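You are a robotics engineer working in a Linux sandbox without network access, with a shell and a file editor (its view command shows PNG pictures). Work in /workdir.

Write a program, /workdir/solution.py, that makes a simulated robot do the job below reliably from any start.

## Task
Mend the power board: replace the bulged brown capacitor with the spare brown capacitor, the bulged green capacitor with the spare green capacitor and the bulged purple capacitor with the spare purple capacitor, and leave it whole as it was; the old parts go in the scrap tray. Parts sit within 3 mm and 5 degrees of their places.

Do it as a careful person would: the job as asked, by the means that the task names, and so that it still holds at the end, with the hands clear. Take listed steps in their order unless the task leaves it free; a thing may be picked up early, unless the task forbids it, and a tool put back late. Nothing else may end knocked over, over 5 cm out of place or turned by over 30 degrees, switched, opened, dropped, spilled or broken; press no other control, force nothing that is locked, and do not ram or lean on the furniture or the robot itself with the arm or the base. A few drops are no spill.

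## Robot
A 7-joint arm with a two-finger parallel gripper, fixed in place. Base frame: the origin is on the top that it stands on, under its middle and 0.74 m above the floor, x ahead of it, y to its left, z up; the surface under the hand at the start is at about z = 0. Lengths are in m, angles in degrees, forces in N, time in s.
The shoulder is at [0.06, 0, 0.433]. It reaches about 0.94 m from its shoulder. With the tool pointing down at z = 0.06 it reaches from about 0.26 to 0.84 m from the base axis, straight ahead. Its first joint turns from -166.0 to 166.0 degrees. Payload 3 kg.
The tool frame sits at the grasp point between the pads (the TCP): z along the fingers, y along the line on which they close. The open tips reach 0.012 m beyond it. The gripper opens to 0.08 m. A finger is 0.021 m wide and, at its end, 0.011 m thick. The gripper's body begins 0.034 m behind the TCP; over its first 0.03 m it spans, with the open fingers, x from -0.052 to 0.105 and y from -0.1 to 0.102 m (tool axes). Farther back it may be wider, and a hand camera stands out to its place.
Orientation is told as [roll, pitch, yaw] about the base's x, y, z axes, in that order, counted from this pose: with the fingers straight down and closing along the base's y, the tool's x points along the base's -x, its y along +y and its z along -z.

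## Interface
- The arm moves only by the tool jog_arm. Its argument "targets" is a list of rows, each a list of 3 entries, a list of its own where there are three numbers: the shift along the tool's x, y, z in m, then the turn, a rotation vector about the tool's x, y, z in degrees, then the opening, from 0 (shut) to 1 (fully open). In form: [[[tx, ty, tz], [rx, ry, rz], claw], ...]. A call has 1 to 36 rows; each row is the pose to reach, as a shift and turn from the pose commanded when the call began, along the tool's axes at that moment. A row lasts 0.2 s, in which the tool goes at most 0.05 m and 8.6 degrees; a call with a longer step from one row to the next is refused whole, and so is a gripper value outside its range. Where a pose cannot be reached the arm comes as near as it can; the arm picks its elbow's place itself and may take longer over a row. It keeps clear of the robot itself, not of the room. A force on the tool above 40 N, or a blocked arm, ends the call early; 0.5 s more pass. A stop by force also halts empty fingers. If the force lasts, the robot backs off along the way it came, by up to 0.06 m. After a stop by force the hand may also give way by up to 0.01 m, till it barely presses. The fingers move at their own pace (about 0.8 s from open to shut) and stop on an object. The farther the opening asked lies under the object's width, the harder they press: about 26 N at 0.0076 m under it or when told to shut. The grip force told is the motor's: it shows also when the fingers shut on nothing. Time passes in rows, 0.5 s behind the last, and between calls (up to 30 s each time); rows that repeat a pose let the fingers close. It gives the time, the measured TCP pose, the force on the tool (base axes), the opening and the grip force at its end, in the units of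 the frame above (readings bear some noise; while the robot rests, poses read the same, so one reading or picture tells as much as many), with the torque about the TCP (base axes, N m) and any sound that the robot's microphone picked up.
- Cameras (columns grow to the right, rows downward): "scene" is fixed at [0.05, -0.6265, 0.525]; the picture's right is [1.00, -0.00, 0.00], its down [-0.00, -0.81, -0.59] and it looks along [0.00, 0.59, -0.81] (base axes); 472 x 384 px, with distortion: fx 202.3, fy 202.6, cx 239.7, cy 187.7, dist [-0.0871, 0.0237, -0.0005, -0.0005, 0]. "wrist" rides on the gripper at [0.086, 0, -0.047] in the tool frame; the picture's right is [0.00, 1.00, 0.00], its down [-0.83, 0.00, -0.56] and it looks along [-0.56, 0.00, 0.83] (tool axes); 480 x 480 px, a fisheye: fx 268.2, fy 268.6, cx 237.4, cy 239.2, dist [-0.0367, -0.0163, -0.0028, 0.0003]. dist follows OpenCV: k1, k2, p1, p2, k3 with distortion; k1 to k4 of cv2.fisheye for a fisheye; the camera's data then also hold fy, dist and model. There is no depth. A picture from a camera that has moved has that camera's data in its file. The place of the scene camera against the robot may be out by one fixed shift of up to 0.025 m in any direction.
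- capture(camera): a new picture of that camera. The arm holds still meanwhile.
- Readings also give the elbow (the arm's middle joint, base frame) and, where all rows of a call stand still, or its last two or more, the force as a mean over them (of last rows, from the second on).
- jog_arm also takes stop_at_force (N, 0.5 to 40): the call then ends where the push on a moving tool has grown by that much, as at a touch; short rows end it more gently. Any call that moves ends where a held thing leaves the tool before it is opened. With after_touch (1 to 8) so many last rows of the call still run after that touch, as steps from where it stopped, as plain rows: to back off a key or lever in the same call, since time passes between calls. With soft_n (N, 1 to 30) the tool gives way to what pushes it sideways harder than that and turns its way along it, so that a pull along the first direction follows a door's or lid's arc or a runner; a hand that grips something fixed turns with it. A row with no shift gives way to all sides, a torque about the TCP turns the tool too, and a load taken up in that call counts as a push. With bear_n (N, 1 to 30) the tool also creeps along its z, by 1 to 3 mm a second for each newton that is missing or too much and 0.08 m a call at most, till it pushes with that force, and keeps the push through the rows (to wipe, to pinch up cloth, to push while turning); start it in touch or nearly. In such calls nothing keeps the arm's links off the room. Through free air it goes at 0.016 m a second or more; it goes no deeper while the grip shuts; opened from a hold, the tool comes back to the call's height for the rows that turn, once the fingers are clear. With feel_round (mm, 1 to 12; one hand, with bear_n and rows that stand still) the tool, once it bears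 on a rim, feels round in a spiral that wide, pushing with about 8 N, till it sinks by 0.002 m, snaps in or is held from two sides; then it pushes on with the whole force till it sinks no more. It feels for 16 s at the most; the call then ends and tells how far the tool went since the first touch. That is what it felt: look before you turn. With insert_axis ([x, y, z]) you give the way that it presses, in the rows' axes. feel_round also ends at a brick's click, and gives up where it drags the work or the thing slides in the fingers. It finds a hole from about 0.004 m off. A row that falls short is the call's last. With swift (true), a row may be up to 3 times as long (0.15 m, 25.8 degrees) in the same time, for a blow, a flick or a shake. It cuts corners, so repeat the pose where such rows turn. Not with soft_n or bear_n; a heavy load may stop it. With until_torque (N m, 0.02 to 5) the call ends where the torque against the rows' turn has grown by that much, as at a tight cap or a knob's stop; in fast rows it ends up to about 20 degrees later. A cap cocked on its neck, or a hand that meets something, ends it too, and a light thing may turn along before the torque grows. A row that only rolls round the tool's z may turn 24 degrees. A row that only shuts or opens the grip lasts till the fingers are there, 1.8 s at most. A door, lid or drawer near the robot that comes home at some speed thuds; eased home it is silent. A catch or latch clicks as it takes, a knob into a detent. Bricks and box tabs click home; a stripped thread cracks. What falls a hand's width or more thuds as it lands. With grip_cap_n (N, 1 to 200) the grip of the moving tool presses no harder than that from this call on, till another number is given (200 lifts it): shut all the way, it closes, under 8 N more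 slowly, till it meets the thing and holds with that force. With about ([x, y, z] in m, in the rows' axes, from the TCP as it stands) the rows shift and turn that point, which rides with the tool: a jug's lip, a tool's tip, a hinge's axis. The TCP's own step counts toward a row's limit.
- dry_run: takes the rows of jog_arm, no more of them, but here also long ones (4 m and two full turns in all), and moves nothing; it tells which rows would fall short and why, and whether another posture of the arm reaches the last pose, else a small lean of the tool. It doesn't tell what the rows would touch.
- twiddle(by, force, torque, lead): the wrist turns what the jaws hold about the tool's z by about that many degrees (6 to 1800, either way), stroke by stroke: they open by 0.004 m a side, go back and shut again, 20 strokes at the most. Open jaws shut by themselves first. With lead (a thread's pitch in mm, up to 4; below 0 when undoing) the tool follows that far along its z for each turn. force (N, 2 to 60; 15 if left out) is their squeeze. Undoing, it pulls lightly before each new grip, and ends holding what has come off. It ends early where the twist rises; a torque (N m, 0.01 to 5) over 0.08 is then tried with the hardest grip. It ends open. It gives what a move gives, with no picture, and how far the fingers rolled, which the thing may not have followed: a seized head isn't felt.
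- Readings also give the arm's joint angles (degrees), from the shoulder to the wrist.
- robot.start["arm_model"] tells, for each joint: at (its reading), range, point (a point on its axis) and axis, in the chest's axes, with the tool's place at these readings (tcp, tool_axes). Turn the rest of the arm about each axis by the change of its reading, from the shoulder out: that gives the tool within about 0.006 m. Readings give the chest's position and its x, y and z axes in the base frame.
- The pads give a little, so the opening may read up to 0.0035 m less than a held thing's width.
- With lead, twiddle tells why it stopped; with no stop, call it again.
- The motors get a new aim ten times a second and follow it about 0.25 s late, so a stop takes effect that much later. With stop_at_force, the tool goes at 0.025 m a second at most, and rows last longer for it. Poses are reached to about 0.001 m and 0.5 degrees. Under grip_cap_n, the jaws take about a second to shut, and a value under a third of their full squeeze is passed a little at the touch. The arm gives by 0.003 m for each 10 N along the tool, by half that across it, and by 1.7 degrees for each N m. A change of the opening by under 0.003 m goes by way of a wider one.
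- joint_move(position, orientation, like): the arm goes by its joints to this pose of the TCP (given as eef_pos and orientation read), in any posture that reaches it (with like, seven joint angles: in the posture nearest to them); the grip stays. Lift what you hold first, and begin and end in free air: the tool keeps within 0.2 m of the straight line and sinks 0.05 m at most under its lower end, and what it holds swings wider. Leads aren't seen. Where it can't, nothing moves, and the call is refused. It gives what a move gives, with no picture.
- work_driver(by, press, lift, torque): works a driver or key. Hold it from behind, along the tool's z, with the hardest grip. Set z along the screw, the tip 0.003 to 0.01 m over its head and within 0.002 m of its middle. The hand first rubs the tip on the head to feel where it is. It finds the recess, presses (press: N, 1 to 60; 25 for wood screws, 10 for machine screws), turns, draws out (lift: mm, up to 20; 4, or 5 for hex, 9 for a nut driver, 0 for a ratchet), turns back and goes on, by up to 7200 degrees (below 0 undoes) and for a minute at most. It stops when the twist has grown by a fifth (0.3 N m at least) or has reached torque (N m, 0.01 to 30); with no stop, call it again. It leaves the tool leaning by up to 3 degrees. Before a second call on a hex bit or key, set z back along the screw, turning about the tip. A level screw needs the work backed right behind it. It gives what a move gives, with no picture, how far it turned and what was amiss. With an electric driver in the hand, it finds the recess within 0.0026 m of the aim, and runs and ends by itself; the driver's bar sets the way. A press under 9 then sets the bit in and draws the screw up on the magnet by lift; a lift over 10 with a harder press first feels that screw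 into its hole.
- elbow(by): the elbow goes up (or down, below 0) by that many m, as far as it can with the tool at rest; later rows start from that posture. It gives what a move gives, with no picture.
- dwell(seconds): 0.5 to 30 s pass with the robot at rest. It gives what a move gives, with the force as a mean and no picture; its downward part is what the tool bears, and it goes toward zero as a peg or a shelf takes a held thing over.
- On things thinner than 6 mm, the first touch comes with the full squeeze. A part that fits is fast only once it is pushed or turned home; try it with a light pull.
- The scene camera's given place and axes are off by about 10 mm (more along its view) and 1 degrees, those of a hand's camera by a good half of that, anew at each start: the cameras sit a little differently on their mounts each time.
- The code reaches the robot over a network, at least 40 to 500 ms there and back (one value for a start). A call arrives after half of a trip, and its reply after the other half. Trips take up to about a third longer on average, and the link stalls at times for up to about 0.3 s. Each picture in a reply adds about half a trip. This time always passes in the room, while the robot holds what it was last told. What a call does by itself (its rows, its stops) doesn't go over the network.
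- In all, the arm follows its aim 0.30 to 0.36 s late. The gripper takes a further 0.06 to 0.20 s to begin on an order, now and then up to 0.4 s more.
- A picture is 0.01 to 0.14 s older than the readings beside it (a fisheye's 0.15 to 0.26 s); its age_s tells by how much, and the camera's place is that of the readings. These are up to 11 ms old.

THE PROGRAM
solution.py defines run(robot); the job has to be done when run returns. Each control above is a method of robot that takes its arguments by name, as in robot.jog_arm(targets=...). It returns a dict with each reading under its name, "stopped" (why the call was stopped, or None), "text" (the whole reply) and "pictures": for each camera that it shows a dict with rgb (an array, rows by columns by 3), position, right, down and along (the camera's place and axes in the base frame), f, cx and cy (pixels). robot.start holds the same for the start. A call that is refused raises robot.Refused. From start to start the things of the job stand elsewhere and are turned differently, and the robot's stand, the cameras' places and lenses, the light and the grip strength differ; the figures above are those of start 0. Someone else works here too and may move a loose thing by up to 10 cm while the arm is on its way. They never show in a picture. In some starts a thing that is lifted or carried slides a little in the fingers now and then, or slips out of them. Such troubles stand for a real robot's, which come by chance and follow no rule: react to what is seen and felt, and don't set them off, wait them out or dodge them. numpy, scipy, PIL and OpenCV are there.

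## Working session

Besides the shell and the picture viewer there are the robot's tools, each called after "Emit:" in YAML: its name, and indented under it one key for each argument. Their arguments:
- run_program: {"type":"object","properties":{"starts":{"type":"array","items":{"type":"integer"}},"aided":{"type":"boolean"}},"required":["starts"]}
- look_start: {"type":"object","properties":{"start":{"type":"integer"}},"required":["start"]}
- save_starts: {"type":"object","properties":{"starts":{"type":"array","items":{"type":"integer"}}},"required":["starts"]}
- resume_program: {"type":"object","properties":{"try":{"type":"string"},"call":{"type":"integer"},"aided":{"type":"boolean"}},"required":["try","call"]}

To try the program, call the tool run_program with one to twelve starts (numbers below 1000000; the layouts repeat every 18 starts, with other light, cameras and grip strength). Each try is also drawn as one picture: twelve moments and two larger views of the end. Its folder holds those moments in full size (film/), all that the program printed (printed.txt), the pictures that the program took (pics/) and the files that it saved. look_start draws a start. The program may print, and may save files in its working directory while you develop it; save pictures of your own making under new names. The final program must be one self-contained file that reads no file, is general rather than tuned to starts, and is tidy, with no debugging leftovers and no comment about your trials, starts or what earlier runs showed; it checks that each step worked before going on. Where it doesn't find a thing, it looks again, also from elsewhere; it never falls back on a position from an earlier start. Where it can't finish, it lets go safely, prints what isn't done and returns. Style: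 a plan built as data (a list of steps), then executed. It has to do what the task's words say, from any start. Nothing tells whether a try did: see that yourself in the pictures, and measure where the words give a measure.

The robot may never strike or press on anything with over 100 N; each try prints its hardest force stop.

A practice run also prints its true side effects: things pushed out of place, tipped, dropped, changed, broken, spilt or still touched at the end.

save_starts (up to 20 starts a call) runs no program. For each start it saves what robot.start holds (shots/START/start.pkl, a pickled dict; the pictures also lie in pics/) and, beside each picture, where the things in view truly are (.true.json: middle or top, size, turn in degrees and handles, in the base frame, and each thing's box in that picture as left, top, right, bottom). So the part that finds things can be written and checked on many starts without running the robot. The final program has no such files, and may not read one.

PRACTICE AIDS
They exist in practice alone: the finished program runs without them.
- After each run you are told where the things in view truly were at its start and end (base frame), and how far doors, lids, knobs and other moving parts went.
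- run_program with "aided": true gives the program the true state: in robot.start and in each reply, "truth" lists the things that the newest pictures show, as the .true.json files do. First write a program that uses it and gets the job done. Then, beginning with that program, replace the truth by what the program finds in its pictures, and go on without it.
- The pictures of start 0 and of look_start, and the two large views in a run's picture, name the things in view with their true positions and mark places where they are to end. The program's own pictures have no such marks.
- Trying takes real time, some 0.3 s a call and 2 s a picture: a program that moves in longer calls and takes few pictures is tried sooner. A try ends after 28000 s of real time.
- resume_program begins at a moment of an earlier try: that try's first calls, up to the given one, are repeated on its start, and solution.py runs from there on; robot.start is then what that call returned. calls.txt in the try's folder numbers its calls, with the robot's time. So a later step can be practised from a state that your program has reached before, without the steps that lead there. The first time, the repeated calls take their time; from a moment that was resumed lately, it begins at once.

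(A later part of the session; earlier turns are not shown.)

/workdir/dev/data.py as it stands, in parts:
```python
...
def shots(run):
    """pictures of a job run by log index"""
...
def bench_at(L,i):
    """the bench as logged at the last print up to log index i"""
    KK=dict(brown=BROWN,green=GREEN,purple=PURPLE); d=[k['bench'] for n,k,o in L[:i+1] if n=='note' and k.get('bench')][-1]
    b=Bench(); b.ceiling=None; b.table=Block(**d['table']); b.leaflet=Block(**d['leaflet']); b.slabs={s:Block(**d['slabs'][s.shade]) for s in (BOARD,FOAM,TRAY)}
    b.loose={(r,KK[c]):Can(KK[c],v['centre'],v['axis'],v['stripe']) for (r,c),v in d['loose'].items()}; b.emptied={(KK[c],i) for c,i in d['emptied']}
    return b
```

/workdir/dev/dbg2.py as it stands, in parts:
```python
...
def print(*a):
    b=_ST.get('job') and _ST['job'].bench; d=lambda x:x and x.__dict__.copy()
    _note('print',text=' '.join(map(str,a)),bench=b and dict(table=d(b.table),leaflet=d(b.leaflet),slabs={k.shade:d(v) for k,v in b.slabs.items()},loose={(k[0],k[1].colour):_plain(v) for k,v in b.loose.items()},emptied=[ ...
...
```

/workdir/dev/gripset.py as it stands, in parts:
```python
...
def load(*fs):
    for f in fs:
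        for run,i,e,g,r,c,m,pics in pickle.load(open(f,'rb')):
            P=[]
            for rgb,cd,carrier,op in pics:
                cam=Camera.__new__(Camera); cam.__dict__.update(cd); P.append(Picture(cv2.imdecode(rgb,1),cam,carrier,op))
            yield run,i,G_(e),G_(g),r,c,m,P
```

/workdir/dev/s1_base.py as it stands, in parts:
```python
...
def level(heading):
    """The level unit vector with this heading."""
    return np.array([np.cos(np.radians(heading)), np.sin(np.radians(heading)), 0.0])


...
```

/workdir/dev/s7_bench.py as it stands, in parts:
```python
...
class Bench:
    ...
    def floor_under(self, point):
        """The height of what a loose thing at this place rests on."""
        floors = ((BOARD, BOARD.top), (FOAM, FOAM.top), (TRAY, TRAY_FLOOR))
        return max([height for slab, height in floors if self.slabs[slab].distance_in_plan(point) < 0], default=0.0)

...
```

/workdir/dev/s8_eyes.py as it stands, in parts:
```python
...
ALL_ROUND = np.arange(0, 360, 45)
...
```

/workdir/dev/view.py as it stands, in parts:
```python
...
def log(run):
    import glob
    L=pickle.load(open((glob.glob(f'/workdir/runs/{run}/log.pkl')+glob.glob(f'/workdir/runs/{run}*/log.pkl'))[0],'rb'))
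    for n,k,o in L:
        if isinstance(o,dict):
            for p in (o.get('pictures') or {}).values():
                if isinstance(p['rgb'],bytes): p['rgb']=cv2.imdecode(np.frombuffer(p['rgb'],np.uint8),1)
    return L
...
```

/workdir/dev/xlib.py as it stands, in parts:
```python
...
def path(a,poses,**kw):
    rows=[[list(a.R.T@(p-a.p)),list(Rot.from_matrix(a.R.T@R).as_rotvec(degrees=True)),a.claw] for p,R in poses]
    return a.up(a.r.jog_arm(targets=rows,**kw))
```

```bash
cd /workdir/dev && sed -n 1,340p s9_job.py
```

```text
# --------------------------------------------------------------------------- the work

GRIP_DEPTH = 0.003
PICK_HEIGHT = FINGER_TIP + 0.0025
LEVEL_FINGER_HEIGHT = 0.0113
EDGE_MARGIN = 0.012
HOVER = 0.045
LEVER_TILTS = (33, 30, 27)
DRAGS = [  # how far a capacitor is slid lengthwise, and either rolled or turned
    (slide, roll, twist) for slide in (0, -0.01, 0.01, -0.025, 0.025, -0.05, 0.05)
    for roll in np.arange(-3, 4) * 0.004 for twist in (0, -25, 25, -50, 50)
    if (slide or roll or twist) and not (roll and twist)
]
FOAM_HOLES = (0.0, -0.04, 0.04)
CALIBRATION_VIEWS = ((0.25, 34, 180), (0.2, 15, 270), (0.19, 20, 90), (0.2, 0, 0), (0.17, 10, 200))
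CHECK_VIEWS = ((0.22, 34, 270), (0.22, 25, 90), (0.25, 34, 180))
TRIALS = {  # after a miss: the shift along the tool's x and y (mm) and the twist with which to try again
    BOARD: ((0, 0, 0), (0, 0, 0), (0, 0, 4), (0, 0, -4)),
    FOAM: ((0, 0, 0), (-1.2, 0, 0), (1.2, 0, 0), (0, 0, 0), (-0.7, 1.1, 0), (-0.7, -1.1, 0), (0.7, 1.1, 0),
           (0.7, -1.1, 0), (-2.4, 0, 0), (2.4, 0, 0), (0, 0, 0)),
}


def lifted(pose, rise):
    return pose[0] + rise * UP, pose[1]


def down_to(pose, rise=HOVER):
    """The way straight down to a pose."""
    return [lifted(pose, rise), pose]


def openings_for(kind):
    """Openings with which to come down over a capacitor, the roomiest first."""
    return [2 * (kind.radius + clearance) for clearance in (0.004, 0.0025, 0.0015)]


class Job:
    """The steps of the plan.  Each does what is still missing, so it may be repeated after a setback."""

    def __init__(self, robot):
        self.robot, self.bench = robot, Bench()
        self.arm = Arm(robot, self.bench)
        self.eyes = Eyes(robot, self.arm, self.bench)
        self.socket = {}     # for each kind, the socket to be mended
        self.held = None     # the name (role, kind) of what is in the fingers
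        self.grip = None     # how it stands there, if it is held by its top
        self.across = None   # how it lies there (tool frame), if it is held by its side
        self.missing = {}    # where capacitors that have to be found again were last
        self.caution = 0     # grows with repeated setbacks: more room is asked for, and other grasps are tried
        self.dead_ends = []  # grips with which the arm did not get to the socket
        self.scrapped, self.seated = set(), set()

    # ---- getting to know the table

    def look_over_table(self):
        arm, bench = self.arm, self.bench
        arm.jaws = FULL_OPENING
        arm.jog(at_height(arm.position, max(arm.position[2], bench.ceiling + 0.08)))
        if bench.table is None:
            scene = self.robot.capture(camera="scene")["pictures"]["scene"]
            bench.table = find_table([Picture(scene["rgb"], Camera(scene))]) or find_table([self.eyes.picture()])
            if bench.table is None:
                raise Setback("the table's edge is not to be seen")
            arm.jog(at_height(bench.from_edge(0.52, 0.18), arm.position[2]))
        pictures = []
        for shift in (0.0, 0.08, -0.08):
            pictures += self.eyes.survey(shift)
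            if pictures and self.eyes.find_large_things(pictures):
                bench.ceiling = None
                return
        raise Setback("the board, the trays and the leaflet are not all to be seen")

    def calibrate_camera(self):
        """Find how the camera sits on the hand from the board's rim, seen from several sides."""
        bench, camera = self.bench, self.eyes.camera
        mount, pictures = (camera.offset, camera.axes), self.eyes.board_views(CALIBRATION_VIEWS)
        if len(pictures) < 3:
            raise Setback("the board cannot be seen from enough sides")
        board, agree = fit_rim(pictures, BOARD, bench.slabs[BOARD], (36, 24, 14, 7, 3, 3), calibrate=True)
        if agree.sum(1).min() < 60:
            camera.offset, camera.axes = mount
            self.eyes.find_again(BOARD)
            raise Setback("the views of the board do not agree")
        self.eyes.find_large_things(self.eyes.overview)
        bench.slabs[BOARD] = board
        self.eyes.orient_board(pictures)
        for kind in KINDS:
            rust = [top_tint(pictures, kind, bench.socket(kind, index) + kind.length * UP)[0] for index in (0, 1)]
            if not abs(rust[0] - rust[1]) > 0.12:
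                raise Setback(f"it is not clear which {kind.colour} capacitor is bulged")
            self.socket[kind] = int(np.argmax(rust))

    def find_spare(self, kind):
        self.locate((SPARE, kind))

    def locate(self, name):
        return self.bench.loose.get(name) or self.eyes.find_loose(name, self.missing.get(name))

    def mislay(self, name, point, what):
        self.bench.loose.pop(name, None)
        self.missing[name] = point
        return Setback(f"the {name[0]} {name[1].colour} capacitor {what}")

    def require_in_place(self, slab, picture):
        if not self.eyes.track(slab, picture):
            self.arm.jog(self.arm.position + 0.03 * UP)
            self.eyes.find_again(slab)
            raise Setback(f"the {slab.shade} has moved")

    # ---- holding

    def fingers_full(self, kind):
        return self.arm.jaws == 0 and abs(self.arm.opening - 2 * kind.radius + 0.001) < 0.003

    def close_on(self, name):
        self.arm.set_jaws(0.0)
        if not self.fingers_full(name[1]):
            self.arm.rest()
        if not self.fingers_full(name[1]):
            self.arm.set_jaws(max(self.arm.opening, 2 * name[1].radius) + 0.005)
            return False
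        self.held = name
        self.bench.loose.pop(name, None)
        self.arm.load = spheres([0.0], [0.0], [0.006], name[1].radius)
        return True

    def grasp_at(self, pose, name):
        """Come down to the pose and close the fingers; tell whether they hold the capacitor."""
        self.lower(pose)
        return self.arm.position[2] < pose[0][2] + 0.003 and self.close_on(name)

    def hold_upright(self, grip):
        self.grip, kind = grip, grip.kind
        depths = np.linspace(kind.radius, kind.length + LEG - kind.radius, 3)[:, None]
        self.arm.load = np.column_stack([grip.points(-depths * UP), np.full(3, kind.radius)])

    def forget_load(self):
        self.held = self.grip = self.across = None
        self.arm.load = NO_LOAD

    def let_go(self, clearance):
        self.arm.set_jaws(2 * self.held[1].radius + 2 * clearance)
        self.forget_load()

    def lower(self, pose, force=4.0, step=0.005):
        """Move gently to a pose; tell whether nothing was in the way."""
        return self.arm.jog(*pose, step=step, stop_at_force=force)

    def lift(self, rise=HOVER, step=0.015):
        self.arm.jog(*lifted(self.arm.aim, rise), step=step)

    def recover(self):
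        """After a setback: take note of a lost load, and get the hand up out of what stands about."""
        if self.held and not len(self.arm.load):
            print(self.mislay(self.held, self.arm.position, "has slipped out of the fingers"))
            self.forget_load()
        self.arm.rest()
        if self.arm.position[2] < 0.1:
            self.arm.jog(at_height(self.arm.position, min(self.arm.position[2] + HOVER, 0.1)), step=0.01)

    # ---- picking up

    def side_grasps(self, can):
        """Tool poses, with penalties, that take a lying capacitor from above."""
        height = max(self.bench.floor_under(can.centre) + PICK_HEIGHT, can.centre[2] + 0.005)
        for heading in heading_of(can.axis) + np.array([0, 180]):
            for lean in (0, -7, 7, -14, 14):
                axes, rise = hand_axes(heading) @ turn("x", lean), height + 0.0002 * abs(lean) - can.centre[2]
                for along in (0.0, -0.004, 0.004, -0.008, 0.008):
                    position = can.centre + can.axis * along + axes[:, 2] * rise / axes[2, 2]
                    yield abs(lean) / 4 + abs(along) * 150, (position, axes)

    def top_grasps(self, can):
        """Tool poses, with penalties, that take a standing capacitor so that it can go into its socket."""
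        foot, stripe = can.top - can.kind.length * UP, 0 if can.stripe is None else heading_of(can.stripe)
        for roll in range(0, 360, 15):
            grip = Grip(can.kind, np.array([0.0, 0.0, -GRIP_DEPTH]), roll=roll)
            penalty = 0.0 if can.stripe is None else self.socket_cost(grip)
            if np.isfinite(penalty):
                yield penalty, grip.tool_pose(foot, stripe)

    def lever_grasps(self, can, along):
        """For a wedged capacitor: penalties, grasps that close along the rim, and the poses that lever it out."""
        foot = at_height(can.centre, FOAM.top)
        for heading in heading_of(along) + np.array([90, 270, 80, 100, 260, 280]):
            pose = can.top - GRIP_DEPTH * UP, hand_axes(heading)
            grip = Grip(can.kind, -GRIP_DEPTH * UP, roll=0 if can.stripe is None else heading_of(can.stripe @ pose[1]))
            penalty = abs(wrap(heading - heading_of(along) - 90, 180)) / 10 + min(self.socket_cost(grip), 3.0)
            for towards in (pose[1][:, 1], -pose[1][:, 1]):
                if self.bench.slabs[FOAM].distance_in_plan(foot + towards * 0.024) < 0.011:
                    for tilt in LEVER_TILTS:
                        pivot, tilting = foot + towards * can.kind.radius, turn_by(np.cross(UP, towards) * tilt)
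                        levered = pivot + tilting @ (pose[0] - pivot), tilting @ pose[1]
                        yield penalty + max(LEVER_TILTS) - tilt + self.arm.random.uniform(0, 1), pose, levered

    def crowding(self, can, name):
        """A penalty for too little room for fingers and palm at a lying capacitor."""
        bench, opening = self.bench, openings_for(can.kind)[1]
        fingers_room = max(bench.finger_room(pose, opening, name) for _, pose in islice(self.side_grasps(can), 5))
        hand_room = bench.room_in_plan(can.centre, bench.floor_under(can.centre), name, for_hand=True)
        return max(0.004 - fingers_room, 0) * 3000 + max(0.03 - hand_room, 0) * 500

    def drags(self, name):
        """Penalties and first and last poses with which the shut fingers slide, roll or turn a capacitor free."""
        bench, can = self.bench, self.bench.loose[name]
        side, floor = side_of(can.axis), bench.floor_under(can.centre)
        least = min(bench.room_in_plan(rim_of(can.block())[0], floor, name), 0.002) - 0.0005
        for slide, roll, twist in DRAGS:
            shift = can.axis * slide + side * roll
            stations = [Can(can.kind, can.centre + shift * share, turn("z", twist * share) @ can.axis)
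                        for share in np.linspace(0.25, 1, 4)]
            swept, end = np.array([rim_of(station.block())[0] for station in stations]), stations[-1]
            floors = {bench.floor_under(point) for point in (end.top, 2 * end.centre - end.top)}
            if floors == {floor} and bench.room_in_plan(swept, floor, name) > least:
                penalty, turning = self.crowding(end, name) + abs(slide) * 50 + abs(twist) / 30, turn("z", twist)
                for along, offset in lattice([-0.006, 0.0, 0.006], np.linspace(-0.006, 0.006, 5)).reshape(-1, 2):
                    touch = can.axis * along + side * offset + (can.kind.radius + FINGER_TIP) * UP
                    for axes in map(hand_axes, range(0, 360, 15) if abs(offset + roll) < 0.0105 else ()):
                        yield (penalty + self.arm.random.uniform(0, 1), (can.centre + touch, axes),
                               (end.centre + turning @ touch + side * roll, turning @ axes))

    def hover_over(self, grasps, openings, target, ignoring):
        """Of (penalty, pose, further poses), take the best that leaves room and go above it; return its poses."""
        grasps = sorted(((penalty + self.arm.random.uniform(0, 2 * self.caution), poses) for penalty, *poses in grasps),
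                        key=lambda grasp: grasp[0])
        for opening in openings:
            rooms = (min(self.bench.finger_room(pose, opening, ignoring) for pose in poses[:1 if opening else 2])
                     for _, poses in grasps)
            ways = list(islice(((penalty + max(0.006 - room, 0) * 500, down_to(poses[0]) + poses[1:])
                                for (penalty, poses), room in zip(grasps, rooms) if room > 0.001), 100))
            ways = sorted(((penalty + self.eyes.blindness(target, way[0]), way) for penalty, way in ways),
                          key=lambda way: way[0])
            for first in range(0, len(ways), 12):
                self.arm.set_jaws(opening)
                try:
                    return ways[first + self.arm.reach(ways[first:first + 12])][1][1:]
                except NoWay:
                    continue
        raise NoWay("the hand has no room at the capacitor")

    def make_room(self, name):
        """Drag a lying capacitor away from what keeps the fingers from grasping it; return it as it then lies."""
        arm, opening = self.arm, openings_for(name[1])[1] + 0.005 * self.caution
        for _ in range(5):
            can = self.locate(name)
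            roomy = (pose for _, pose in self.side_grasps(can) if self.bench.finger_room(pose, opening, name) > 0.001)
            if can.standing or any(arm.options(down_to(pose), opening) for pose in roomy):
                break
            try:
                first, last = self.hover_over(self.drags(name), [0.0], can.centre, name)
            except NoWay:
                break
            self.require_still_there(name)
            arm.jog(*lifted(first, 0.02))
            self.lower(lifted(first, -0.004), force=2.0, step=0.003)
            if abs(arm.position[2] - first[0][2]) < 0.003:
                arm.jog(arm.aim[0] + last[0] - first[0], last[1], step=0.002, bear_n=3, stop_at_force=10.0)
            self.lift()
            self.mislay(name, can.centre + last[0] - first[0], "has been dragged")
        return self.locate(name)

    def require_still_there(self, name):
        place, can = self.bench.loose[name].centre, self.eyes.confirm(name)
        if not can:
            raise self.mislay(name, place, "is no longer where it was")
        return can

    def see_stripe(self, name):
        place, can = self.bench.loose[name].centre, self.eyes.find_stripe(name)
        if not can:
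            raise self.mislay(name, place, "does not show from its sides")
        return can

    def pick_up(self, name):
        arm, can = self.arm, self.make_room(name)
        if can.standing and can.stripe is None and name[0] == SPARE:
            can = self.see_stripe(name)
        rim = self.bench.rim_under(can)
        grasps = (self.lever_grasps(can, rim) if rim is not None
                  else self.top_grasps(can) if can.standing else self.side_grasps(can))
        try:
            poses = self.hover_over(grasps, openings_for(can.kind), can.centre, name)
        except NoWay:
            raise self.mislay(name, can.centre, "cannot be got at") from None
        seen = self.require_still_there(name)
        twist = turn("z", wrap(heading_of(seen.axis) - heading_of(can.axis)))
        pose, *levered = [(seen.centre + twist @ (position - can.centre), twist @ axes) for position, axes in poses]
        arm.jog(*lifted(pose, HOVER - 0.015))
        if not self.grasp_at(pose, name):
            raise self.mislay(name, can.centre, "could not be grasped")
        inside = (seen.centre - arm.position) @ arm.axes * [1, 0, 1]
        if seen.standing:
            roll = 0.0 if seen.stripe is None else heading_of(seen.stripe @ arm.axes)
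            self.hold_upright(Grip(can.kind, inside - can.kind.length / 2 * UP, roll=roll))
        else:
            self.across = Can(can.kind, inside, seen.axis @ arm.axes)
        if levered:
            self.lever_out(*levered)
        else:
            self.lift(step=0.008)

    def lever_out(self, tilted):
        """Tilt the held capacitor till its legs are free, and see that the foam has stayed behind."""
        arm, name, upright = self.arm, self.held, self.arm.aim
        arm.jog(*tilted, step=0.0015)
        self.lift(0.022, step=0.002)
        if not self.eyes.track(FOAM, self.eyes.picture()):
            arm.jog(*tilted, step=0.003)
            arm.jog(*upright, step=0.002)
            self.let_go(0.004)
            self.lift()
            self.eyes.find_again(FOAM)
            raise self.mislay(name, upright[0], "does not come out of the foam")
        arm.jog(*lifted(upright, HOVER), step=0.008)

    # ---- the old capacitor

    def take_out_old(self, kind):
        arm, bench, name, socket = self.arm, self.bench, (OLD, kind), (kind, self.socket[kind])
        if self.held == name or kind in self.scrapped:
            return
        if socket in bench.emptied:
            if bench.slabs[TRAY].distance_in_plan(self.locate(name).centre) < -0.008:
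                self.scrapped.add(kind)
            else:
                self.pick_up(name)
            return
        top = bench.socket(*socket) + (kind.length - GRIP_DEPTH - 0.002) * UP
        grasps = [(0.0, (top, hand_axes(bench.slabs[BOARD].heading + heading))) for heading in range(0, 360, 15)]
        axes = self.hover_over(grasps, openings_for(kind), top + 0.01 * UP, socket)[0][1]
        self.require_in_place(BOARD, self.eyes.picture())
        pose = at_height(bench.socket(*socket), top[2]), axes
        arm.jog(*lifted(pose, 0.03))
        if self.grasp_at(pose, name):
            self.hold_upright(Grip(kind, (top[2] - BOARD.top - kind.length) * UP))
            arm.jog(*lifted(pose, 0.015), step=0.003)
            bench.emptied.add(socket)
        arm.jog(*lifted(pose, HOVER + 0.005), step=0.015)
        if self.holes_at(BOARD, kind.sockets[socket[1]], kind, self.eyes.picture()) is None:
```

```bash
cd /workdir/dev && sed -n 341,660p s9_job.py; cat dbg2.py; cat evd2.py
```

```text
            raise Setback(f"the socket of the bulged {kind.colour} capacitor does not look empty")
        bench.emptied.add(socket)
        if not self.held:
            raise self.mislay(name, top, "has fallen out of its socket")

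    def holes_at(self, slab, place, kind, picture):
        """The middle of the open pair of holes at a place of a slab; None if they don't show."""
        self.eyes.track(slab, picture)
        block = self.bench.slabs[slab]
        middle, darkness = find_holes(picture, block.world(np.array([*place, 0.0])), block.heading, kind.pitch)
        return middle if darkness > (0.35 if slab is BOARD else 0.15) else None

    def scrap_old(self, kind):
        if kind in self.scrapped:
            return
        arm, bench, name = self.arm, self.bench, (OLD, kind)

        def spot():
            tray = bench.slabs[TRAY]
            places = tray.world(lattice(np.linspace(-0.035, 0.035, 5), [-0.012, 0.0, 0.012], [0.0]).reshape(-1, 3))
            room = np.min([-tray.distance_in_plan(places) - 0.012]
                          + [can.block().distance_in_plan(places) for can in bench.loose.values()], axis=0)
            return at_height(places[room.argmax()], TRAY_FLOOR + 0.001 + below)

        below = kind.length + LEG - GRIP_DEPTH - 0.002 if self.grip else PICK_HEIGHT
        arm.reach([(0.0, down_to((spot(), hand_axes(heading)), 0.06)) for heading in ALL_ROUND])
        self.require_in_place(TRAY, self.eyes.picture())
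        pose = spot(), arm.axes
        arm.jog(*lifted(pose, 0.035))
        self.lower(lifted(pose, -0.002), force=3.0)
        self.let_go(0.006)
        self.lift(0.07)
        self.missing[name] = pose[0]
        if bench.slabs[TRAY].distance_in_plan(self.locate(name).centre) > -0.005:
            raise Setback(f"the bulged {kind.colour} capacitor is not in the scrap tray")
        self.scrapped.add(kind)

    # ---- the spare capacitor

    def take_spare(self, kind):
        if self.held is None and kind not in self.seated:
            self.pick_up((SPARE, kind))

    def level_grasp(self, top, heading):
        """The level tool pose that takes a capacitor, lying at the table's edge, by its top."""
        return at_height(top + level(heading) * GRIP_DEPTH, LEVEL_FINGER_HEIGHT + 0.001), hand_axes(heading, 90)

    def edge_places(self, kind):
        """Free places, with penalties, for the top of a capacitor at the front edge where the level hand reaches."""
        bench, places = self.bench, []
        for along in np.arange(0.2, 0.66, 0.03):
            top = bench.from_edge(along, EDGE_MARGIN)
            needed = Block(top + level(bench.inward) * 0.02, bench.inward, (0.025, kind.radius + 0.025), 0.005)
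            room = min(block.distance(rim_of(needed)[0]).min() for block in bench.things())
            options = room > 0.004 and self.arm.options(down_to(self.level_grasp(top, bench.inward)), 0.03, 0.002)
            if options:
                places.append((options[0][0] + max(0.04 - room, 0) * 60, top))
        return sorted(places, key=lambda place: place[0])[:4]

    def lay_at_edge(self):
        """Lay the capacitor that is held by its side at the front edge, with its top outward."""
        arm, bench, name, across = self.arm, self.bench, self.held, self.across
        kind, outward = across.kind, -level(bench.inward)
        axes = hand_axes(bench.inward + 180 * (across.axis[0] > 0))

        def pose(top):
            centre = at_height(top - outward * kind.length / 2, kind.radius)
            return centre - axes @ across.centre, axes

        places = self.edge_places(kind)
        top = places[arm.reach([(penalty, down_to(pose(top))) for penalty, top in places])][1]
        top = top + self.eyes.track_edge(top + outward * EDGE_MARGIN)
        arm.jog(*lifted(pose(top), 0.02))
        self.lower(lifted(pose(top), -0.0005), force=3.0, step=0.004)
        self.let_go(0.004)
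        self.lift()
        bench.loose[name] = Can(kind, at_height(top - outward * kind.length / 2, kind.radius), outward)

    def take_by_top(self, name):
        """Grasp the capacitor at the edge with the hand level, so that it points along the fingers."""
        arm, bench, kind = self.arm, self.bench, name[1]

        def pose(can):
            return self.level_grasp(can.top, bench.inward + np.clip(wrap(heading_of(-can.axis) - bench.inward), -5, 5))

        can = self.see_stripe(name)
        arm.set_jaws(2 * kind.radius + 0.012)
        arm.reach([(0.0, down_to(pose(can), 0.035))], margin=0.002)
        goal = pose(self.require_still_there(name))
        arm.jog(*lifted(goal, 0.02))
        touched = not self.lower(lifted(goal, -0.005), force=3.0, step=0.003) and arm.stopped
        arm.rest()
        table = arm.position[2] - LEVEL_FINGER_HEIGHT if touched else 0.0
        if table > 0.004:
            raise self.mislay(name, can.centre, "is in the way of the fingers")
        arm.jog(goal[0] + table * UP, goal[1])
        if not self.close_on(name):
            raise self.mislay(name, can.centre, "could not be grasped by its top")
        top = (at_height(goal[0] - goal[1][:, 2] * GRIP_DEPTH, table + kind.radius) - arm.position) @ arm.axes
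        self.hold_upright(Grip(kind, top * [1, 0, 1], roll=heading_of(can.stripe @ arm.axes)))
        self.lift(0.04)

    def stand_spare_up(self, kind):
        """Get the spare into the fingers by its top, and see how it sits there."""
        if kind in self.seated or (self.grip and self.grip.measured):
            return
        if self.across:
            self.lay_at_edge()
            self.take_by_top((SPARE, kind))
        self.measure_grip(self.eyes.picture())

    def measure_grip(self, picture):
        grip, contrast = locate_grip(picture, self.grip)
        grip, match = find_roll(picture, grip)
        if contrast < 0.2 or match < 0.3:
            self.put_down()
            raise Setback(f"the sound top of the spare {grip.kind.colour} capacitor does not show in the fingers")
        self.hold_upright(replace(grip, measured=True))

    def socket_cost(self, grip):
        """How awkward it is to seat a capacitor with this grip; infinite if it can't be done."""
        bench, socket = self.bench, (grip.kind, self.socket[grip.kind])
        pose = grip.tool_pose(bench.socket(*socket), bench.slabs[BOARD].heading + 180)
        opening = 2 * grip.kind.radius + 0.004
        room = bench.finger_room(pose, opening, socket)
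        tried = any(other.kind == grip.kind and abs(wrap(other.roll - grip.roll)) < 10 for other in self.dead_ends)
        options = room > 0.001 and abs(grip.lean) < 20 and not tried and self.arm.options(down_to(pose), opening)
        return options[0][0] + max(0.005 - room, 0) * 500 if options and self.arm.can_hold(pose) else np.inf

    def turn_spare_for_socket(self, kind):
        """If the hand has no room at the socket with this grip, stand the spare in the foam and grasp it anew."""
        if kind in self.seated or np.isfinite(self.socket_cost(self.grip)):
            return
        self.stand_in_foam()
        self.pick_up((SPARE, kind))
        self.measure_grip(self.eyes.picture())

    def stand_in_foam(self):
        bench, name, kind = self.bench, self.held, self.held[1]
        pictures = self.eyes.look(bench.slabs[FOAM].world(np.zeros(3)), 0.2, 15)
        if not pictures:
            raise Setback("the foam cannot be seen")
        self.require_in_place(FOAM, pictures[0])
        foam = bench.slabs[FOAM]

        def fits(x):
            darkness = {pitch: find_holes(pictures[0], foam.world(np.array([x, 0, 0])), foam.heading, pitch)[1]
                        for pitch in {other.pitch for other in KINDS}}
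            return darkness[kind.pitch] > 1.12 * max(value for pitch, value in darkness.items() if pitch != kind.pitch)

        foot, stripe = self.plug(FOAM, [(x, 0.0) for x in FOAM_HOLES if fits(x)], (0, 180))
        self.let_go(0.004)
        self.lift()
        bench.loose[name] = Can(kind, foot + kind.length / 2 * UP, UP, level(stripe))

    def plug(self, slab, places, stripes):
        """Push the legs into one of a slab's pairs of holes; return where, and the stripe's heading."""
        arm, bench, kind = self.arm, self.bench, self.grip.kind
        block = bench.slabs[slab]
        choices = [(place, stripe) for place in places for stripe in stripes]
        poses = [self.grip.tool_pose(block.world(np.array([*place, 0.0])), block.heading + stripe)
                 for place, stripe in choices]
        crowding = [max(0.006 - bench.finger_room(pose, arm.opening + 0.008, None), 0) * 500 for pose in poses]
        place, stripe = choices[arm.reach([(penalty, down_to(pose)) for penalty, pose in zip(crowding, poses)])]
        picture = self.eyes.picture()
        self.require_in_place(slab, picture)
        self.measure_grip(picture)
        foot = bench.slabs[slab].world(np.array([*place, 0.0]))
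        for *shift, twist in TRIALS[slab]:
            self.lower(self.grip.tool_pose(foot + 0.022 * UP, bench.slabs[slab].heading + stripe), force=6.0)
            picture = self.eyes.picture()
            self.measure_grip(picture)
            foot = self.holes_at(slab, place, kind, picture)
            if foot is None:
                raise Setback(f"the holes for the {kind.colour} capacitor do not show")
            heading = bench.slabs[slab].heading + stripe
            if self.push_in(self.grip.tool_pose(foot + arm.axes[:, :2] @ shift / 1000, heading + twist), slab):
                return foot, heading
            self.lift(0.012, step=0.004)
        self.lift()
        self.put_down()
        raise Setback(f"the legs of the spare {kind.colour} capacitor do not go in")

    def push_in(self, pose, slab):
        """Bring the tool down to the pose; tell whether the legs went in, which in the board ends with a snap."""
        arm = self.arm
        self.lower(lifted(pose, LEG + 0.003))
        self.lower(lifted(pose, -0.002), force=3.0, step=0.003)
        if slab is FOAM:
            return arm.position[2] < pose[0][2] + 0.002
        if "snap" not in arm.heard:
            arm.bear_down(10, feel_round=3)
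        return "snap" in arm.heard

    def seat_spare(self, kind):
        if kind in self.seated:
            return
        bench, name, socket = self.bench, self.held, (kind, self.socket[kind])
        try:
            self.plug(BOARD, [kind.sockets[socket[1]]], (180,))
        except NoWay:
            self.dead_ends += [self.grip] * (self.grip is not None)
            raise
        self.let_go(0.0025)
        self.lift(step=0.008)
        if self.new_top(kind, self.eyes.picture()) is None:
            raise self.mislay(name, bench.socket(*socket), "does not sit in its socket")
        bench.emptied.discard(socket)
        self.seated.add(kind)

    def new_top(self, kind, picture):
        """Where the top of a new capacitor shows; None unless it looks sound and seated."""
        self.eyes.track(BOARD, picture)
        wanted = self.bench.socket(kind, self.socket[kind]) + kind.length * UP
        top, contrast = lid_at(picture, kind, wanted)
        good = apart(top, wanted) < 0.0035 and contrast > 0.3 and top_tint([picture], kind, wanted)[0] < 0.12
        return top if good else None

    def check_polarity(self, kind):
        """See that the stripe is on the socket's minus side; from higher up, if that isn't clear from here."""
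        bench, socket = self.bench, (kind, self.socket[kind])

        def polarity(picture):
            top = self.new_top(kind, picture)
            return 0.0 if top is None else stripe_towards(picture, kind, top, bench.slabs[BOARD].heading + 180)

        if polarity(self.eyes.picture()) < 0.15 and sum(map(polarity, self.eyes.board_views(CHECK_VIEWS))) < 0:
            self.seated.discard(kind)
            bench.emptied.add(socket)
            bench.loose[SPARE, kind] = Can(kind, bench.socket(*socket) + kind.length / 2 * UP, UP,
                                           level(bench.slabs[BOARD].heading))
            raise Setback(f"the spare {kind.colour} capacitor sits the wrong way round")

    # ---- ending

    def put_down(self):
        """Lay what is in the fingers on the table by the front edge."""
        if self.held is None:
            return
        if self.across:
            return self.lay_at_edge()
        arm, name = self.arm, self.held
        ways = [(penalty, down_to(self.level_grasp(top, self.bench.inward)))
                for penalty, top in self.edge_places(name[1])]
        pose = ways[arm.reach(ways, margin=0.002)][1][-1]
        self.lower(lifted(pose, -0.002), force=3.0)
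        self.let_go(0.005)
        self.lift()
        self.missing[name] = pose[0] + pose[1][:, 2] * 0.015

    def check_board(self):
        pictures = self.eyes.board_views(CHECK_VIEWS)
        if not pictures:
            raise Setback("the board cannot be seen")
        self.require_in_place(BOARD, pictures[-1])
        for kind in KINDS:
            if all(self.new_top(kind, picture) is None for picture in pictures):
                raise Setback(f"the new {kind.colour} capacitor does not look seated")

    def withdraw(self):
        self.arm.jog(at_height(self.arm.position, max(self.arm.position[2], 0.15)))


# --------------------------------------------------------------------------- the plan

TRIES = 8


def stages_for(kind):
    return [
        (f"put the bulged {kind.colour} capacitor in the scrap tray", [Job.take_out_old, Job.scrap_old], (kind,)),
        (f"seat the spare {kind.colour} capacitor",
         [Job.take_spare, Job.stand_spare_up, Job.turn_spare_for_socket, Job.seat_spare, Job.check_polarity], (kind,)),
    ]


PLAN = [  # what a stage is for, its steps and their arguments; after a setback a stage begins again
    ("find the board, the trays and the leaflet", [Job.look_over_table], ()),
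    ("measure the board and find the bulged capacitors", [Job.calibrate_camera], ()),
    *((f"find the spare {kind.colour} capacitor", [Job.find_spare], (kind,)) for kind in KINDS),
    *(stage for kind in KINDS for stage in stages_for(kind)),
    ("check the mended board", [Job.check_board, Job.withdraw], ()),
]


def carry_out(job, steps, arguments):
    """Do a stage's steps, again after each setback; tell whether they came off."""
    for setbacks in range(TRIES):
        job.caution = int(np.clip(setbacks - 1, 0, 3))
        try:
            if setbacks:
                job.recover()
            for step in steps:
                step(job, *arguments)
            return True
        except Lost as setback:
            print(setback)
            return False
        except (Setback, job.robot.Refused) as setback:
            print(setback)
    return False


def run(robot):
    job = Job(robot)
    for index, (purpose, steps, arguments) in enumerate(PLAN):
        if not carry_out(job, steps, arguments):
            carry_out(job, [Job.recover, Job.put_down, Job.withdraw], ())
            print("Not done:", "; ".join(stage[0] for stage in PLAN[index:]))
            return
        print("Done:", purpose)
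import pickle as _pk, traceback as _tb, builtins as _bi
_LOG=[]; _ST={}
def _note(tag,**k): _LOG.append(('note',dict(tag=tag,**k),None))
def print(*a):
    b=_ST.get('job') and _ST['job'].bench; d=lambda x:x and x.__dict__.copy()
    _note('print',text=' '.join(map(str,a)),bench=b and dict(table=d(b.table),leaflet=d(b.leaflet),slabs={k.shade:d(v) for k,v in b.slabs.items()},loose={(k[0],k[1].colour):_plain(v) for k,v in b.loose.items()},emptied=[(k.colour,i) for k,i in b.emptied]))
_ji=Job.__init__
def _jinit(s,r): _ST['job']=s; _ji(s,r)
Job.__init__=_jinit
class Rec:
    def __init__(s, r): s.r=r; s.start=r.start; s.Refused=r.Refused; _LOG.append(('start',{},r.start)); s.n=0
    def __getattr__(s, n):
        def f(**k):
            try: o=getattr(s.r,n)(**k); s.n+=1
            except s.r.Refused as e:
                _LOG.append((n,dict(k,call=s.n),'REFUSED '+str(e))); raise
            _LOG.append((n,dict(k,call=s.n),_packed(o))); return o
        return f
def _plain(x):
    if isinstance(x,Kind): return x.colour
    if isinstance(x,Slab): return x.shade
    if isinstance(x,Picture): return ('picture',getattr(x,'index',None))
    if isinstance(x,(Can,Grip,Block)): return {k:_plain(v) for k,v in x.__dict__.items()}
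    if isinstance(x,(list,tuple)): return [_plain(v) for v in x[:8]]
    if isinstance(x,(int,float,str,np.ndarray,np.generic,type(None))): return x
    return type(x).__name__
def _wrap(f,name,enter=False):
    def g(*a,**k):
        if enter: _note('enter',name=name,args=_plain(a[1:]))
        r=f(*a,**k)
        if not enter: _note('result',name=name,args=_plain(a),value=_plain(r))
        return r
    return g
for _n in 'fit_can locate_grip find_roll lid_at find_holes right_way_round find_slab stripe_of fit_rim top_tint stripe_towards'.split(): globals()[_n]=_wrap(globals()[_n],_n)
for _n in [m for m in 'pick_up lever_out lay_at_edge take_by_top stand_in_foam plug push_in put_down recover drags'.split() if hasattr(Job,m)]: setattr(Job,_n,_wrap(getattr(Job,_n),_n,True))
for _n in 'inspect survey find_again find_stripe'.split(): setattr(Eyes,_n,_wrap(getattr(Eyes,_n),_n,True))
for _s in PLAN: _s[1][:]=[_wrap(f,f.__name__,True) for f in _s[1]]
_trk=Eyes.track
def _track(self,slab,picture):
    b=self.bench.slabs[slab]; r=_trk(self,slab,picture); _note('result',name='track',args=_plain([slab,picture,b]),value=_plain([r,self.bench.slabs[slab]])); return r
Eyes.track=_track
Eyes.track_edge=_wrap(Eyes.track_edge,'track_edge')
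_pic=Eyes.picture
def _picture(self):
    p=_pic(self); p.index=len(_LOG)-1; _LOG[-1][1].update(offset=self.camera.offset,axes=self.camera.axes,pose=p.carrier,opening=self.arm.opening,gain=self.camera.gain); return p
Eyes.picture=_picture
def _packed(o):
    if not isinstance(o,dict) or not o.get('pictures'): return o
    return dict(o,pictures={c:dict(p,rgb=cv2.imencode('.png',np.asarray(p['rgb'],np.uint8))[1].tobytes()) for c,p in o['pictures'].items()})
_run=run
def run(robot):
    import time; t0=time.process_time()
    try: _run(Rec(robot))
    except Exception: print('CRASH',_tb.format_exc())
    finally:
        import resource; _pk.dump(_LOG,open('log.pkl','wb')); T=[k['text'] for n,k,o in _LOG if n=='note' and k['tag']=='print']
        _bi.print(sum(t.startswith('Done') for t in T),'of',len(PLAN),'cpu',round(time.process_time()-t0),'MB',resource.getrusage(0).ru_maxrss//1000,[t for t in T if not t.startswith('Done')])
from data import *
from multiprocessing import Pool
import sys
KK=dict(brown=BROWN,green=GREEN,purple=PURPLE)
R=pickle.load(open('../v/evd.pkl','rb'))
def pic(r):
    k=r[6]; cam=Camera(r[7]); cam.offset,cam.axes,cam.gain=k['offset'],k['axes'],k['gain']; return Picture(r[5],cam,k['pose'],k['opening'])
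def err(r,c,a):
    ax=level(r[4]['yaw']+90); d=(c-np.array(r[4]['centre'])-ax*0.003)*1000
    return d@ax,d@side_of(ax),wrap(heading_of(a)-heading_of(ax),180),d[2]
def one(n):
    r=R[n]; g=r[2]; can,q=fit_can([pic(r)],[Can(KK[g['kind']],g['centre'],g['axis'],g['stripe'])]); return *err(r,can.centre,can.axis),q
def show(name,E):
    E=np.abs(np.array(E)); print(name,*[f'{n} {np.percentile(E[:,k],[50,90,97,100]).round(1)}' for k,n in enumerate(('along','across','turn','z'))])
if __name__=='__main__':
    A=np.array([err(r,r[2]['centre'],r[2]['axis']) for r in R]); B=np.array([err(r,r[3][0]['centre'],r[3][0]['axis']) for r in R]); C=np.array(Pool(2).map(one,range(len(R))))
    show('guess',A); show('logged',B); show('new',C); print('quality',np.sort(C[:,4])[:8])
    for n in np.argsort(-np.maximum(np.abs(C[:,0])/2,np.abs(C[:,2])/3))[:12]: print(R[n][0],R[n][1],R[n][2]['kind'],A[n].round(1),B[n].round(1),C[n].round(1))
```

```bash
cd /workdir/dev && cat evd.py && time python evd2.py
```

```text
"""collect the confirm fits of lying cans (picture crops as data) with truth"""
from data import *
from multiprocessing import Pool
import sys
KK=dict(brown=BROWN,green=GREEN,purple=PURPLE)
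def one(run):
    G=shots(run); L=G.log; out=[]
    for i,(n,k,o) in enumerate(L):
        if n=='note' and k.get('name')=='fit_can' and len(k['args'][1])==1 and len(k['args'][0])==1:
            g=k['args'][1][0]; j=k['args'][0][0][1]
            if abs(g['axis'][2])>0.5: continue
            T=[t for t in L[j][2].get('truth') or [] if g['kind']+' capacitor' in t['name'] and 'centre' in t and np.linalg.norm(np.array(t['centre'])-g['centre'])<0.014 and 80<t['tilt']<100]
            if T: out.append((run,i,g,k['value'],T[0],L[j][2]['pictures']['wrist']['rgb'],L[j][1],{a:b for a,b in L[0][2]['pictures']['wrist'].items() if a!='rgb'}))
    return out
if __name__=='__main__':
    runs=sorted(os.path.basename(os.path.dirname(f))+'/' for a in sys.argv[1:] for f in glob.glob(f'../runs/{a}_start*/log.pkl'))
    R=sum(Pool(2).map(one,runs),[]); pickle.dump(R,open('../v/evd.pkl','wb')); print(len(R))
guess along [0.6 5.8 6.2 7.2] across [0.2 0.6 0.9 4.6] turn [ 0.7  2.2  3.6 70.5] z [0.5 1.4 2.2 4.8]
logged along [ 1.   5.6  7.4 16.3] across [0.3 0.8 1.2 4.7] turn [ 0.5  2.7  7.3 39.5] z [0.5 1.4 2.2 4.8]
new along [ 1.   5.6  7.4 15.7] across [0.3 0.8 1.2 4.7] turn [ 0.5  2.7  7.3 39.5] z [0.5 1.4 2.2 4.8]
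quality [0.215 0.257 0.334 0.361 0.368 0.371 0.379 0.395]
054_start3019/ 856 green [-5.5  0.7 -3.1  1.1] [ 2.6 -4.7 39.5  1.1] [ 2.6 -4.7 39.5  1.1  0.5]
054_start3019/ 1214 purple [-5.8  0.3 -4.9  1.7] [ -3.1   4.6 -23.7   1.7] [ -3.1   4.6 -23.7   1.7   0.7]
044_start12/ 272 brown [-5.5 -0.7  0.5 -0. ] [-16.3  -0.4   0.5  -0. ] [-15.7  -0.4  -0.   -0.    0.5]
044_start12/ 299 brown [-6.3 -0.3  0.4  2.1] [-15.2  -0.5  -1.4   2.1] [-15.2  -0.5  -1.1   2.1   0.4]
044_start12/ 244 brown [-5.  -0.1 -0.1  1.2] [-15.2  -0.3   0.4   1.2] [-14.5  -0.3   0.6   1.2   0.4]
054_start3022/ 1238 purple [-0.7  0.9  4.2  2.3] [  4.2   2.8 -20.1   2.3] [  4.2   2.8 -20.1   2.3   0.4]
054_start3011/ 354 brown [ 1.1 -0.9  3.1  2.7] [  2.3   2.7 -20.1   2.7] [  2.3   2.7 -20.1   2.7   0.6]
044_start12/ 326 brown [-6.5 -0.4 -0.2  2.1] [-13.   -0.    1.    2.1] [-12.4  -0.1   0.8   2.1   0.5]
054_start3019/ 880 green [-6.4  0.6  2.4  2.4] [-10.4  -0.4   3.    2.4] [-10.4  -0.4   3.    2.4   0.4]
054_start3018/ 324 brown [-0.4  1.1 -4.2  0.2] [-9.  -2.2 -8.5  0.2] [-9.  -2.2 -8.5  0.2  0.5]
044_start14/ 560 purple [-0.6 -0.2  0.1  0.6] [-8.7 -1.3 -9.9  0.6] [ -8.5  -1.2 -10.    0.6   0.6]
051_start3012/ 199 brown [-4.8 -0.5  1.6  3.3] [-8.3 -0.3  1.2  3.3] [-8.3 -0.3  1.2  3.3  0.5]
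real	0m16.512s
user	0m31.080s
sys	0m0.940s
```

```bash
cd /workdir/dev && cat data.py | head -60; cat evins.py; cat showfit.py; ls ../runs | wc -l; df -h /workdir | tail -1
```

```text
import glob,pickle,os
exec(''.join(open(f'/workdir/dev/{f}').read() for f in sorted(os.listdir('/workdir/dev')) if f[0]=='s' and f[1].isdigit() and f.endswith('.py')))
from view import sheet,log
np.set_printoptions(precision=3,suppress=True,linewidth=170)
def pose_of(o): return np.array(o['eef_pos']),axes_from_angles(o['orientation'])
class D:
    def __init__(s,n=None,run=None):
        L=log(run or (f'018_start{n}' if n<2 else f'019_start{n}' if n<10 else f'020_start{n}')+'/'); s.L=L; st=s.start=L[0][2]
        s.cam=Camera(st['pictures']['wrist'],pose_of(st)); s.scam=Camera(st['pictures']['scene']); s.scene=Picture(st['pictures']['scene']['rgb'],s.scam)
        s.P={}; s.all=[]; last=st
        for i,(c,k,o) in enumerate(L):
            if c=='T': s.T=o; s.th=k['th']
            elif c=='capture' and 'wrist' in o['pictures']:
                p=Picture(o['pictures']['wrist']['rgb'],s.cam,pose_of(last),last['opening']); p.i=i; p.truth={t['name']:t for t in o.get('truth') or []}; p.raw=o['pictures']['wrist']['rgb']; s.P.setdefault(k.get('name'),[]).append(p); s.all.append(p)
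            elif isinstance(o,dict) and 'eef_pos' in o: last=o
def u8(x): return np.clip(x,0,255).astype(np.uint8)
def calibrated(n):
    import pickle
    f=f'/workdir/v/cal{n}.pkl'; d=D(n); S=d.P['survey'][:3]
    if os.path.exists(f): d.cam.offset,d.cam.axes,B=pickle.load(open(f,'rb')); B={k:Block(**v) for k,v in B.items()}
    else:
        b=fit_rim(d.P['board']+S[:2],BOARD,find_slab(S,BOARD),(16,8,3,3),True)[0]; t=fit_rim(S,MAT,find_table(S),(8,3),sides=((1,-1),),count=120)[0]
        B=dict(board=b,table=t,foam=find_slab(S,FOAM),tray=find_slab(S,TRAY),leaflet=find_leaflet(S,t))
        pickle.dump((d.cam.offset,d.cam.axes,{k:v.__dict__ for k,v in B.items()}),open(f,'wb'))
    d.B=B; return d
def bench_of(d):
    b=Bench(); B=d.B; b.table=B['table']; b.leaflet=B['leaflet']; bd=B['board']
    b.slabs={BOARD:replace(bd,heading=bd.heading+180*(abs(wrap(bd.heading-d.T['dead power board']['yaw']))>90)),FOAM:B['foam'],TRAY:B['tray']}; b.ceiling=None
    for k in KINDS:
        t=d.T[f'spare {k.colour} capacitor']; ax=UP if t['tilt']<45 else level(t['yaw']+90); b.loose[k]=Can(k,np.array(t['centre'])+ax*0.003,ax)
    return b
class Fake:
    def __init__(s,d): s.start=d.start
def shots(run):
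    """pictures of a job run by log index"""
    L=log(run); st=L[0][2]; P={}
    for i,(n,k,o) in enumerate(L):
        if n=='capture' and 'pose' in k:
            cam=Camera(st['pictures']['wrist']); cam.offset,cam.axes,cam.gain=k['offset'],k['axes'],k['gain']
            P[i]=(o,cam,k)
    class G:
        ids=list(P); log=L
        def __getitem__(s,i):
            o,cam,k=P[i]; p=Picture(o['pictures']['wrist']['rgb'],cam,k['pose'],k['opening']); p.truth={t['name']:t for t in o.get('truth') or []}; p.i=i; p.opening=k['opening']; return p
    return G()
def bench_at(L,i):
    """the bench as logged at the last print up to log index i"""
    KK=dict(brown=BROWN,green=GREEN,purple=PURPLE); d=[k['bench'] for n,k,o in L[:i+1] if n=='note' and k.get('bench')][-1]
    b=Bench(); b.ceiling=None; b.table=Block(**d['table']); b.leaflet=Block(**d['leaflet']); b.slabs={s:Block(**d['slabs'][s.shade]) for s in (BOARD,FOAM,TRAY)}
    b.loose={(r,KK[c]):Can(KK[c],v['centre'],v['axis'],v['stripe']) for (r,c),v in d['loose'].items()}; b.emptied={(KK[c],i) for c,i in d['emptied']}
    return b
"""replay inspections offline: quality of true and false fits"""
from insp import *
from multiprocessing import Pool
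E=pickle.load(open('../v/insp.pkl','rb'))
def one(e):
    P=pictures_of(e); bench=bench_from(e); role,c=e['name']; kind=KK[c]; point=e['point']; floor=bench.floor_under(point)
    T=[np.array(t['centre']) for p in P for n,t in p.truth.items() if c in n and 'capacitor' in n and t['centre'][2]<0.036]
    T=[t for t in T if apart(t,point)<0.1]
    near=leads(P[:1],kind,lambda q:bench.within_reach(q)&(apart(q,point)<0.13),floor)
    near=[l for l in near if all(apart(l,bench.socket(kind,i))>1.6*kind.radius for i in (0,1))][:4]
    out=[]
    for lead in near:
        showing=[p for p in P if p.shows(lead)] or P[:1]
        heights={bench.floor_under(lead+level(h)*0.015) for h in ALL_ROUND}
        can,q=fit_can(showing,ways_to_rest(kind,P[0],lead,heights))
        d=min([apart(can.centre,t) for t in T],default=1)
        if all(apart(can.centre,bench.socket(kind,i))>1.6*kind.radius for i in (0,1)): out.append((round(float(q),2),round(float(d)*1000,1),len(showing),(can.centre*1000).round()))
    return e['run'],e['i'],role,c,bool(T),out
if __name__=='__main__':
    R=Pool(8).map(one,E); pickle.dump(R,open('../v/evins.pkl','wb'))
    for role in ('bulged','spare'):
        for c in KK:
            rs=[r for r in R if r[2:4]==(role,c)]
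            good=[max([o[0] for o in r[5] if o[1]<7],default=0) for r in rs if r[4]]
            err=[min([o[1] for o in r[5] if o[1]<7],default=np.nan) for r in rs if r[4]]
            print(role,c,len(good),'true',np.sort(good)[:8],'median',np.median(good),'err',np.nanmean(err).round(1),'not first',sum(r[4] and (not r[5] or r[5][0][1]>7) for r in rs),'false',np.sort([o[0] for r in rs for o in r[5] if o[1]>=7])[::-1][:8])
    for r in R:
        if r[4] and max([o[0] for o in r[5] if o[1]<7],default=0)<0.45 or any(o[1]>=7 and o[0]>0.28 for o in r[5]): print(r)
"""showfit.py RUN logindex... : fit_can results over picture and evidence"""
from data import *
import sys
KK=dict(brown=BROWN,green=GREEN,purple=PURPLE); ims=[]
for a in sys.argv[1:]:
    if '_' in a: G=shots(a+'/'); L=G.log; continue
    k=L[int(a)][1]; v=k['value'][0]; can=Can(KK[v['kind']],v['centre'],v['axis'])
    for _,j in k['args'][0]:
        p=G[j]; x,y=p.pixels(can.centre).astype(int); e=evidence_for(p,can.kind)[0]
        for im in (u8(p.rgb*1.3),np.dstack([u8((e+1)*127)]*3)):
            im=cv2.resize(np.pad(im,((60,60),(60,60),(0,0)))[y:y+120,x:x+120],None,fx=2.5,fy=2.5,interpolation=cv2.INTER_CUBIC)
            h=cv2.convexHull(((p.pixels(can.outline(p.position)).reshape(-1,2)-[x,y]+60.5)*2.5).astype(np.int32)); cv2.polylines(im,[h],True,(255,0,0),1); cv2.putText(im,f"{a} {k['value'][1]:.2f}",(3,15),0,0.5,(0,255,255),1); ims.append(im)
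sheet(ims,'../v/a.png',cols=6)
213
/dev/vda        252G   11G   71G  13% /
```

```bash
cd /workdir/dev && ls ../runs | sed 's/_start.*//' | sort | uniq -c | tail -22 | tr '\n' ' '; cat > eve.py <<'EOF'
"""collect all fit_can calls near a true cap (aided logs), with their pictures"""
from data import *
from multiprocessing import Pool
import sys
def one(run):
    G=shots(run); L=G.log; out=[]
    for i,(n,k,o) in enumerate(L):
        if n=='note' and k.get('name')=='fit_can':
            g=k['args'][1]; js=[j for _,j in k['args'][0]]; v=k['value'][0]
            if any(j is None for j in js): continue
            T=[t for j in js for t in L[j][2].get('truth') or [] if v['kind']+' capacitor' in t['name'] and 'centre' in t and np.linalg.norm(np.array(t['centre'])-v['centre'])<0.02]
            if T:
                try: b=bench_at(L,i)
                except Exception: continue
                if len(b.slabs)<3: continue
                out.append(dict(run=run,i=i,guess=g[0] if len(g)==1 else None,value=k['value'],truth=T[-1],kind=v['kind'],floor=b.floor_under(v['centre']),
                   heights={b.floor_under(v['centre']+level(h)*0.015) for h in ALL_ROUND},first=g[0],
                   pics=[(cv2.imencode('.png',L[j][2]['pictures']['wrist']['rgb'])[1].tobytes(),{a:L[j][1][a] for a in ('offset','axes','gain','pose','opening')}) for j in js],
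                   cam={a:b for a,b in L[0][2]['pictures']['wrist'].items() if a!='rgb'}))
    return out
if __name__=='__main__':
    runs=sorted(os.path.basename(os.path.dirname(f))+'/' for a in sys.argv[1:] for f in glob.glob(f'../runs/{a}_start*/log.pkl'))
    R=sum(Pool(2).map(one,runs,chunksize=1),[]); pickle.dump(R,open('../v/eve.pkl','wb')); print(len(R))
EOF
time python eve.py 048 049 050 051 052 053 054; ls -la ../v/eve.pkl; free -g
```

```text
      1 033       1 034      10 035       1 036       2 037       2 038       3 039       4 040      12 041      12 042      10 043      10 044       3 045      11 046      12 047      12 048      12 049       4 050      12 051       1 052       1 053       8 054 1117
-rw-r--r-- 1 agent agent 508091944 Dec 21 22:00 ../v/eve.pkl
               total        used        free      shared  buff/cache   available
Mem:               3           0           0           0           2           3
Swap:              0           0           0
real	0m19.865s
user	0m36.374s
sys	0m1.799s
```

```bash
cd /workdir/dev && cat > eve1.py <<'EOF'
import pickle,os,numpy as np
R=pickle.load(open('../v/eve.pkl','rb')); os.makedirs('../v/eve',exist_ok=True)
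for n,r in enumerate(R):
    pickle.dump(r['pics'],open(f'../v/eve/{n}.pkl','wb')); r['n']=len(r.pop('pics'))
pickle.dump(R,open('../v/eve_meta.pkl','wb')); os.remove('../v/eve.pkl')
from collections import Counter
print(Counter((r['guess'] is not None,r['n'],int(round(r['truth']['tilt']/30)*30),round(r['floor'],3)) for r in R).most_common())
print(R[0]['truth'])
EOF
python eve1.py
```

```text
[((True, 1, 90, 0.0), 316), ((False, 2, 90, 0.0), 166), ((True, 2, 90, 0.0), 166), ((False, 2, 90, 0.004), 140), ((True, 1, 0, 0.013), 113), ((False, 2, 90, 0.03), 88), ((True, 1, 90, 0.03), 81), ((True, 1, 0, 0.03), 13), ((False, 2, 0, 0.0), 9), ((True, 3, 0, 0.0), 9), ((True, 1, 0, 0.0), 9), ((False, 2, 180, 0.0), 2), ((True, 1, 180, 0.0), 2), ((True, 2, 180, 0.0), 1), ((False, 2, 0, 0.03), 1), ((True, 3, 0, 0.03), 1)]
{'name': 'spare brown capacitor', 'centre': [0.698, -0.089, 0.009], 'size': [0.018, 0.018, 0.038], 'yaw': 180.0, 'tilt': 90, 'foot_top_z': [-0.001, 0.019]}
```

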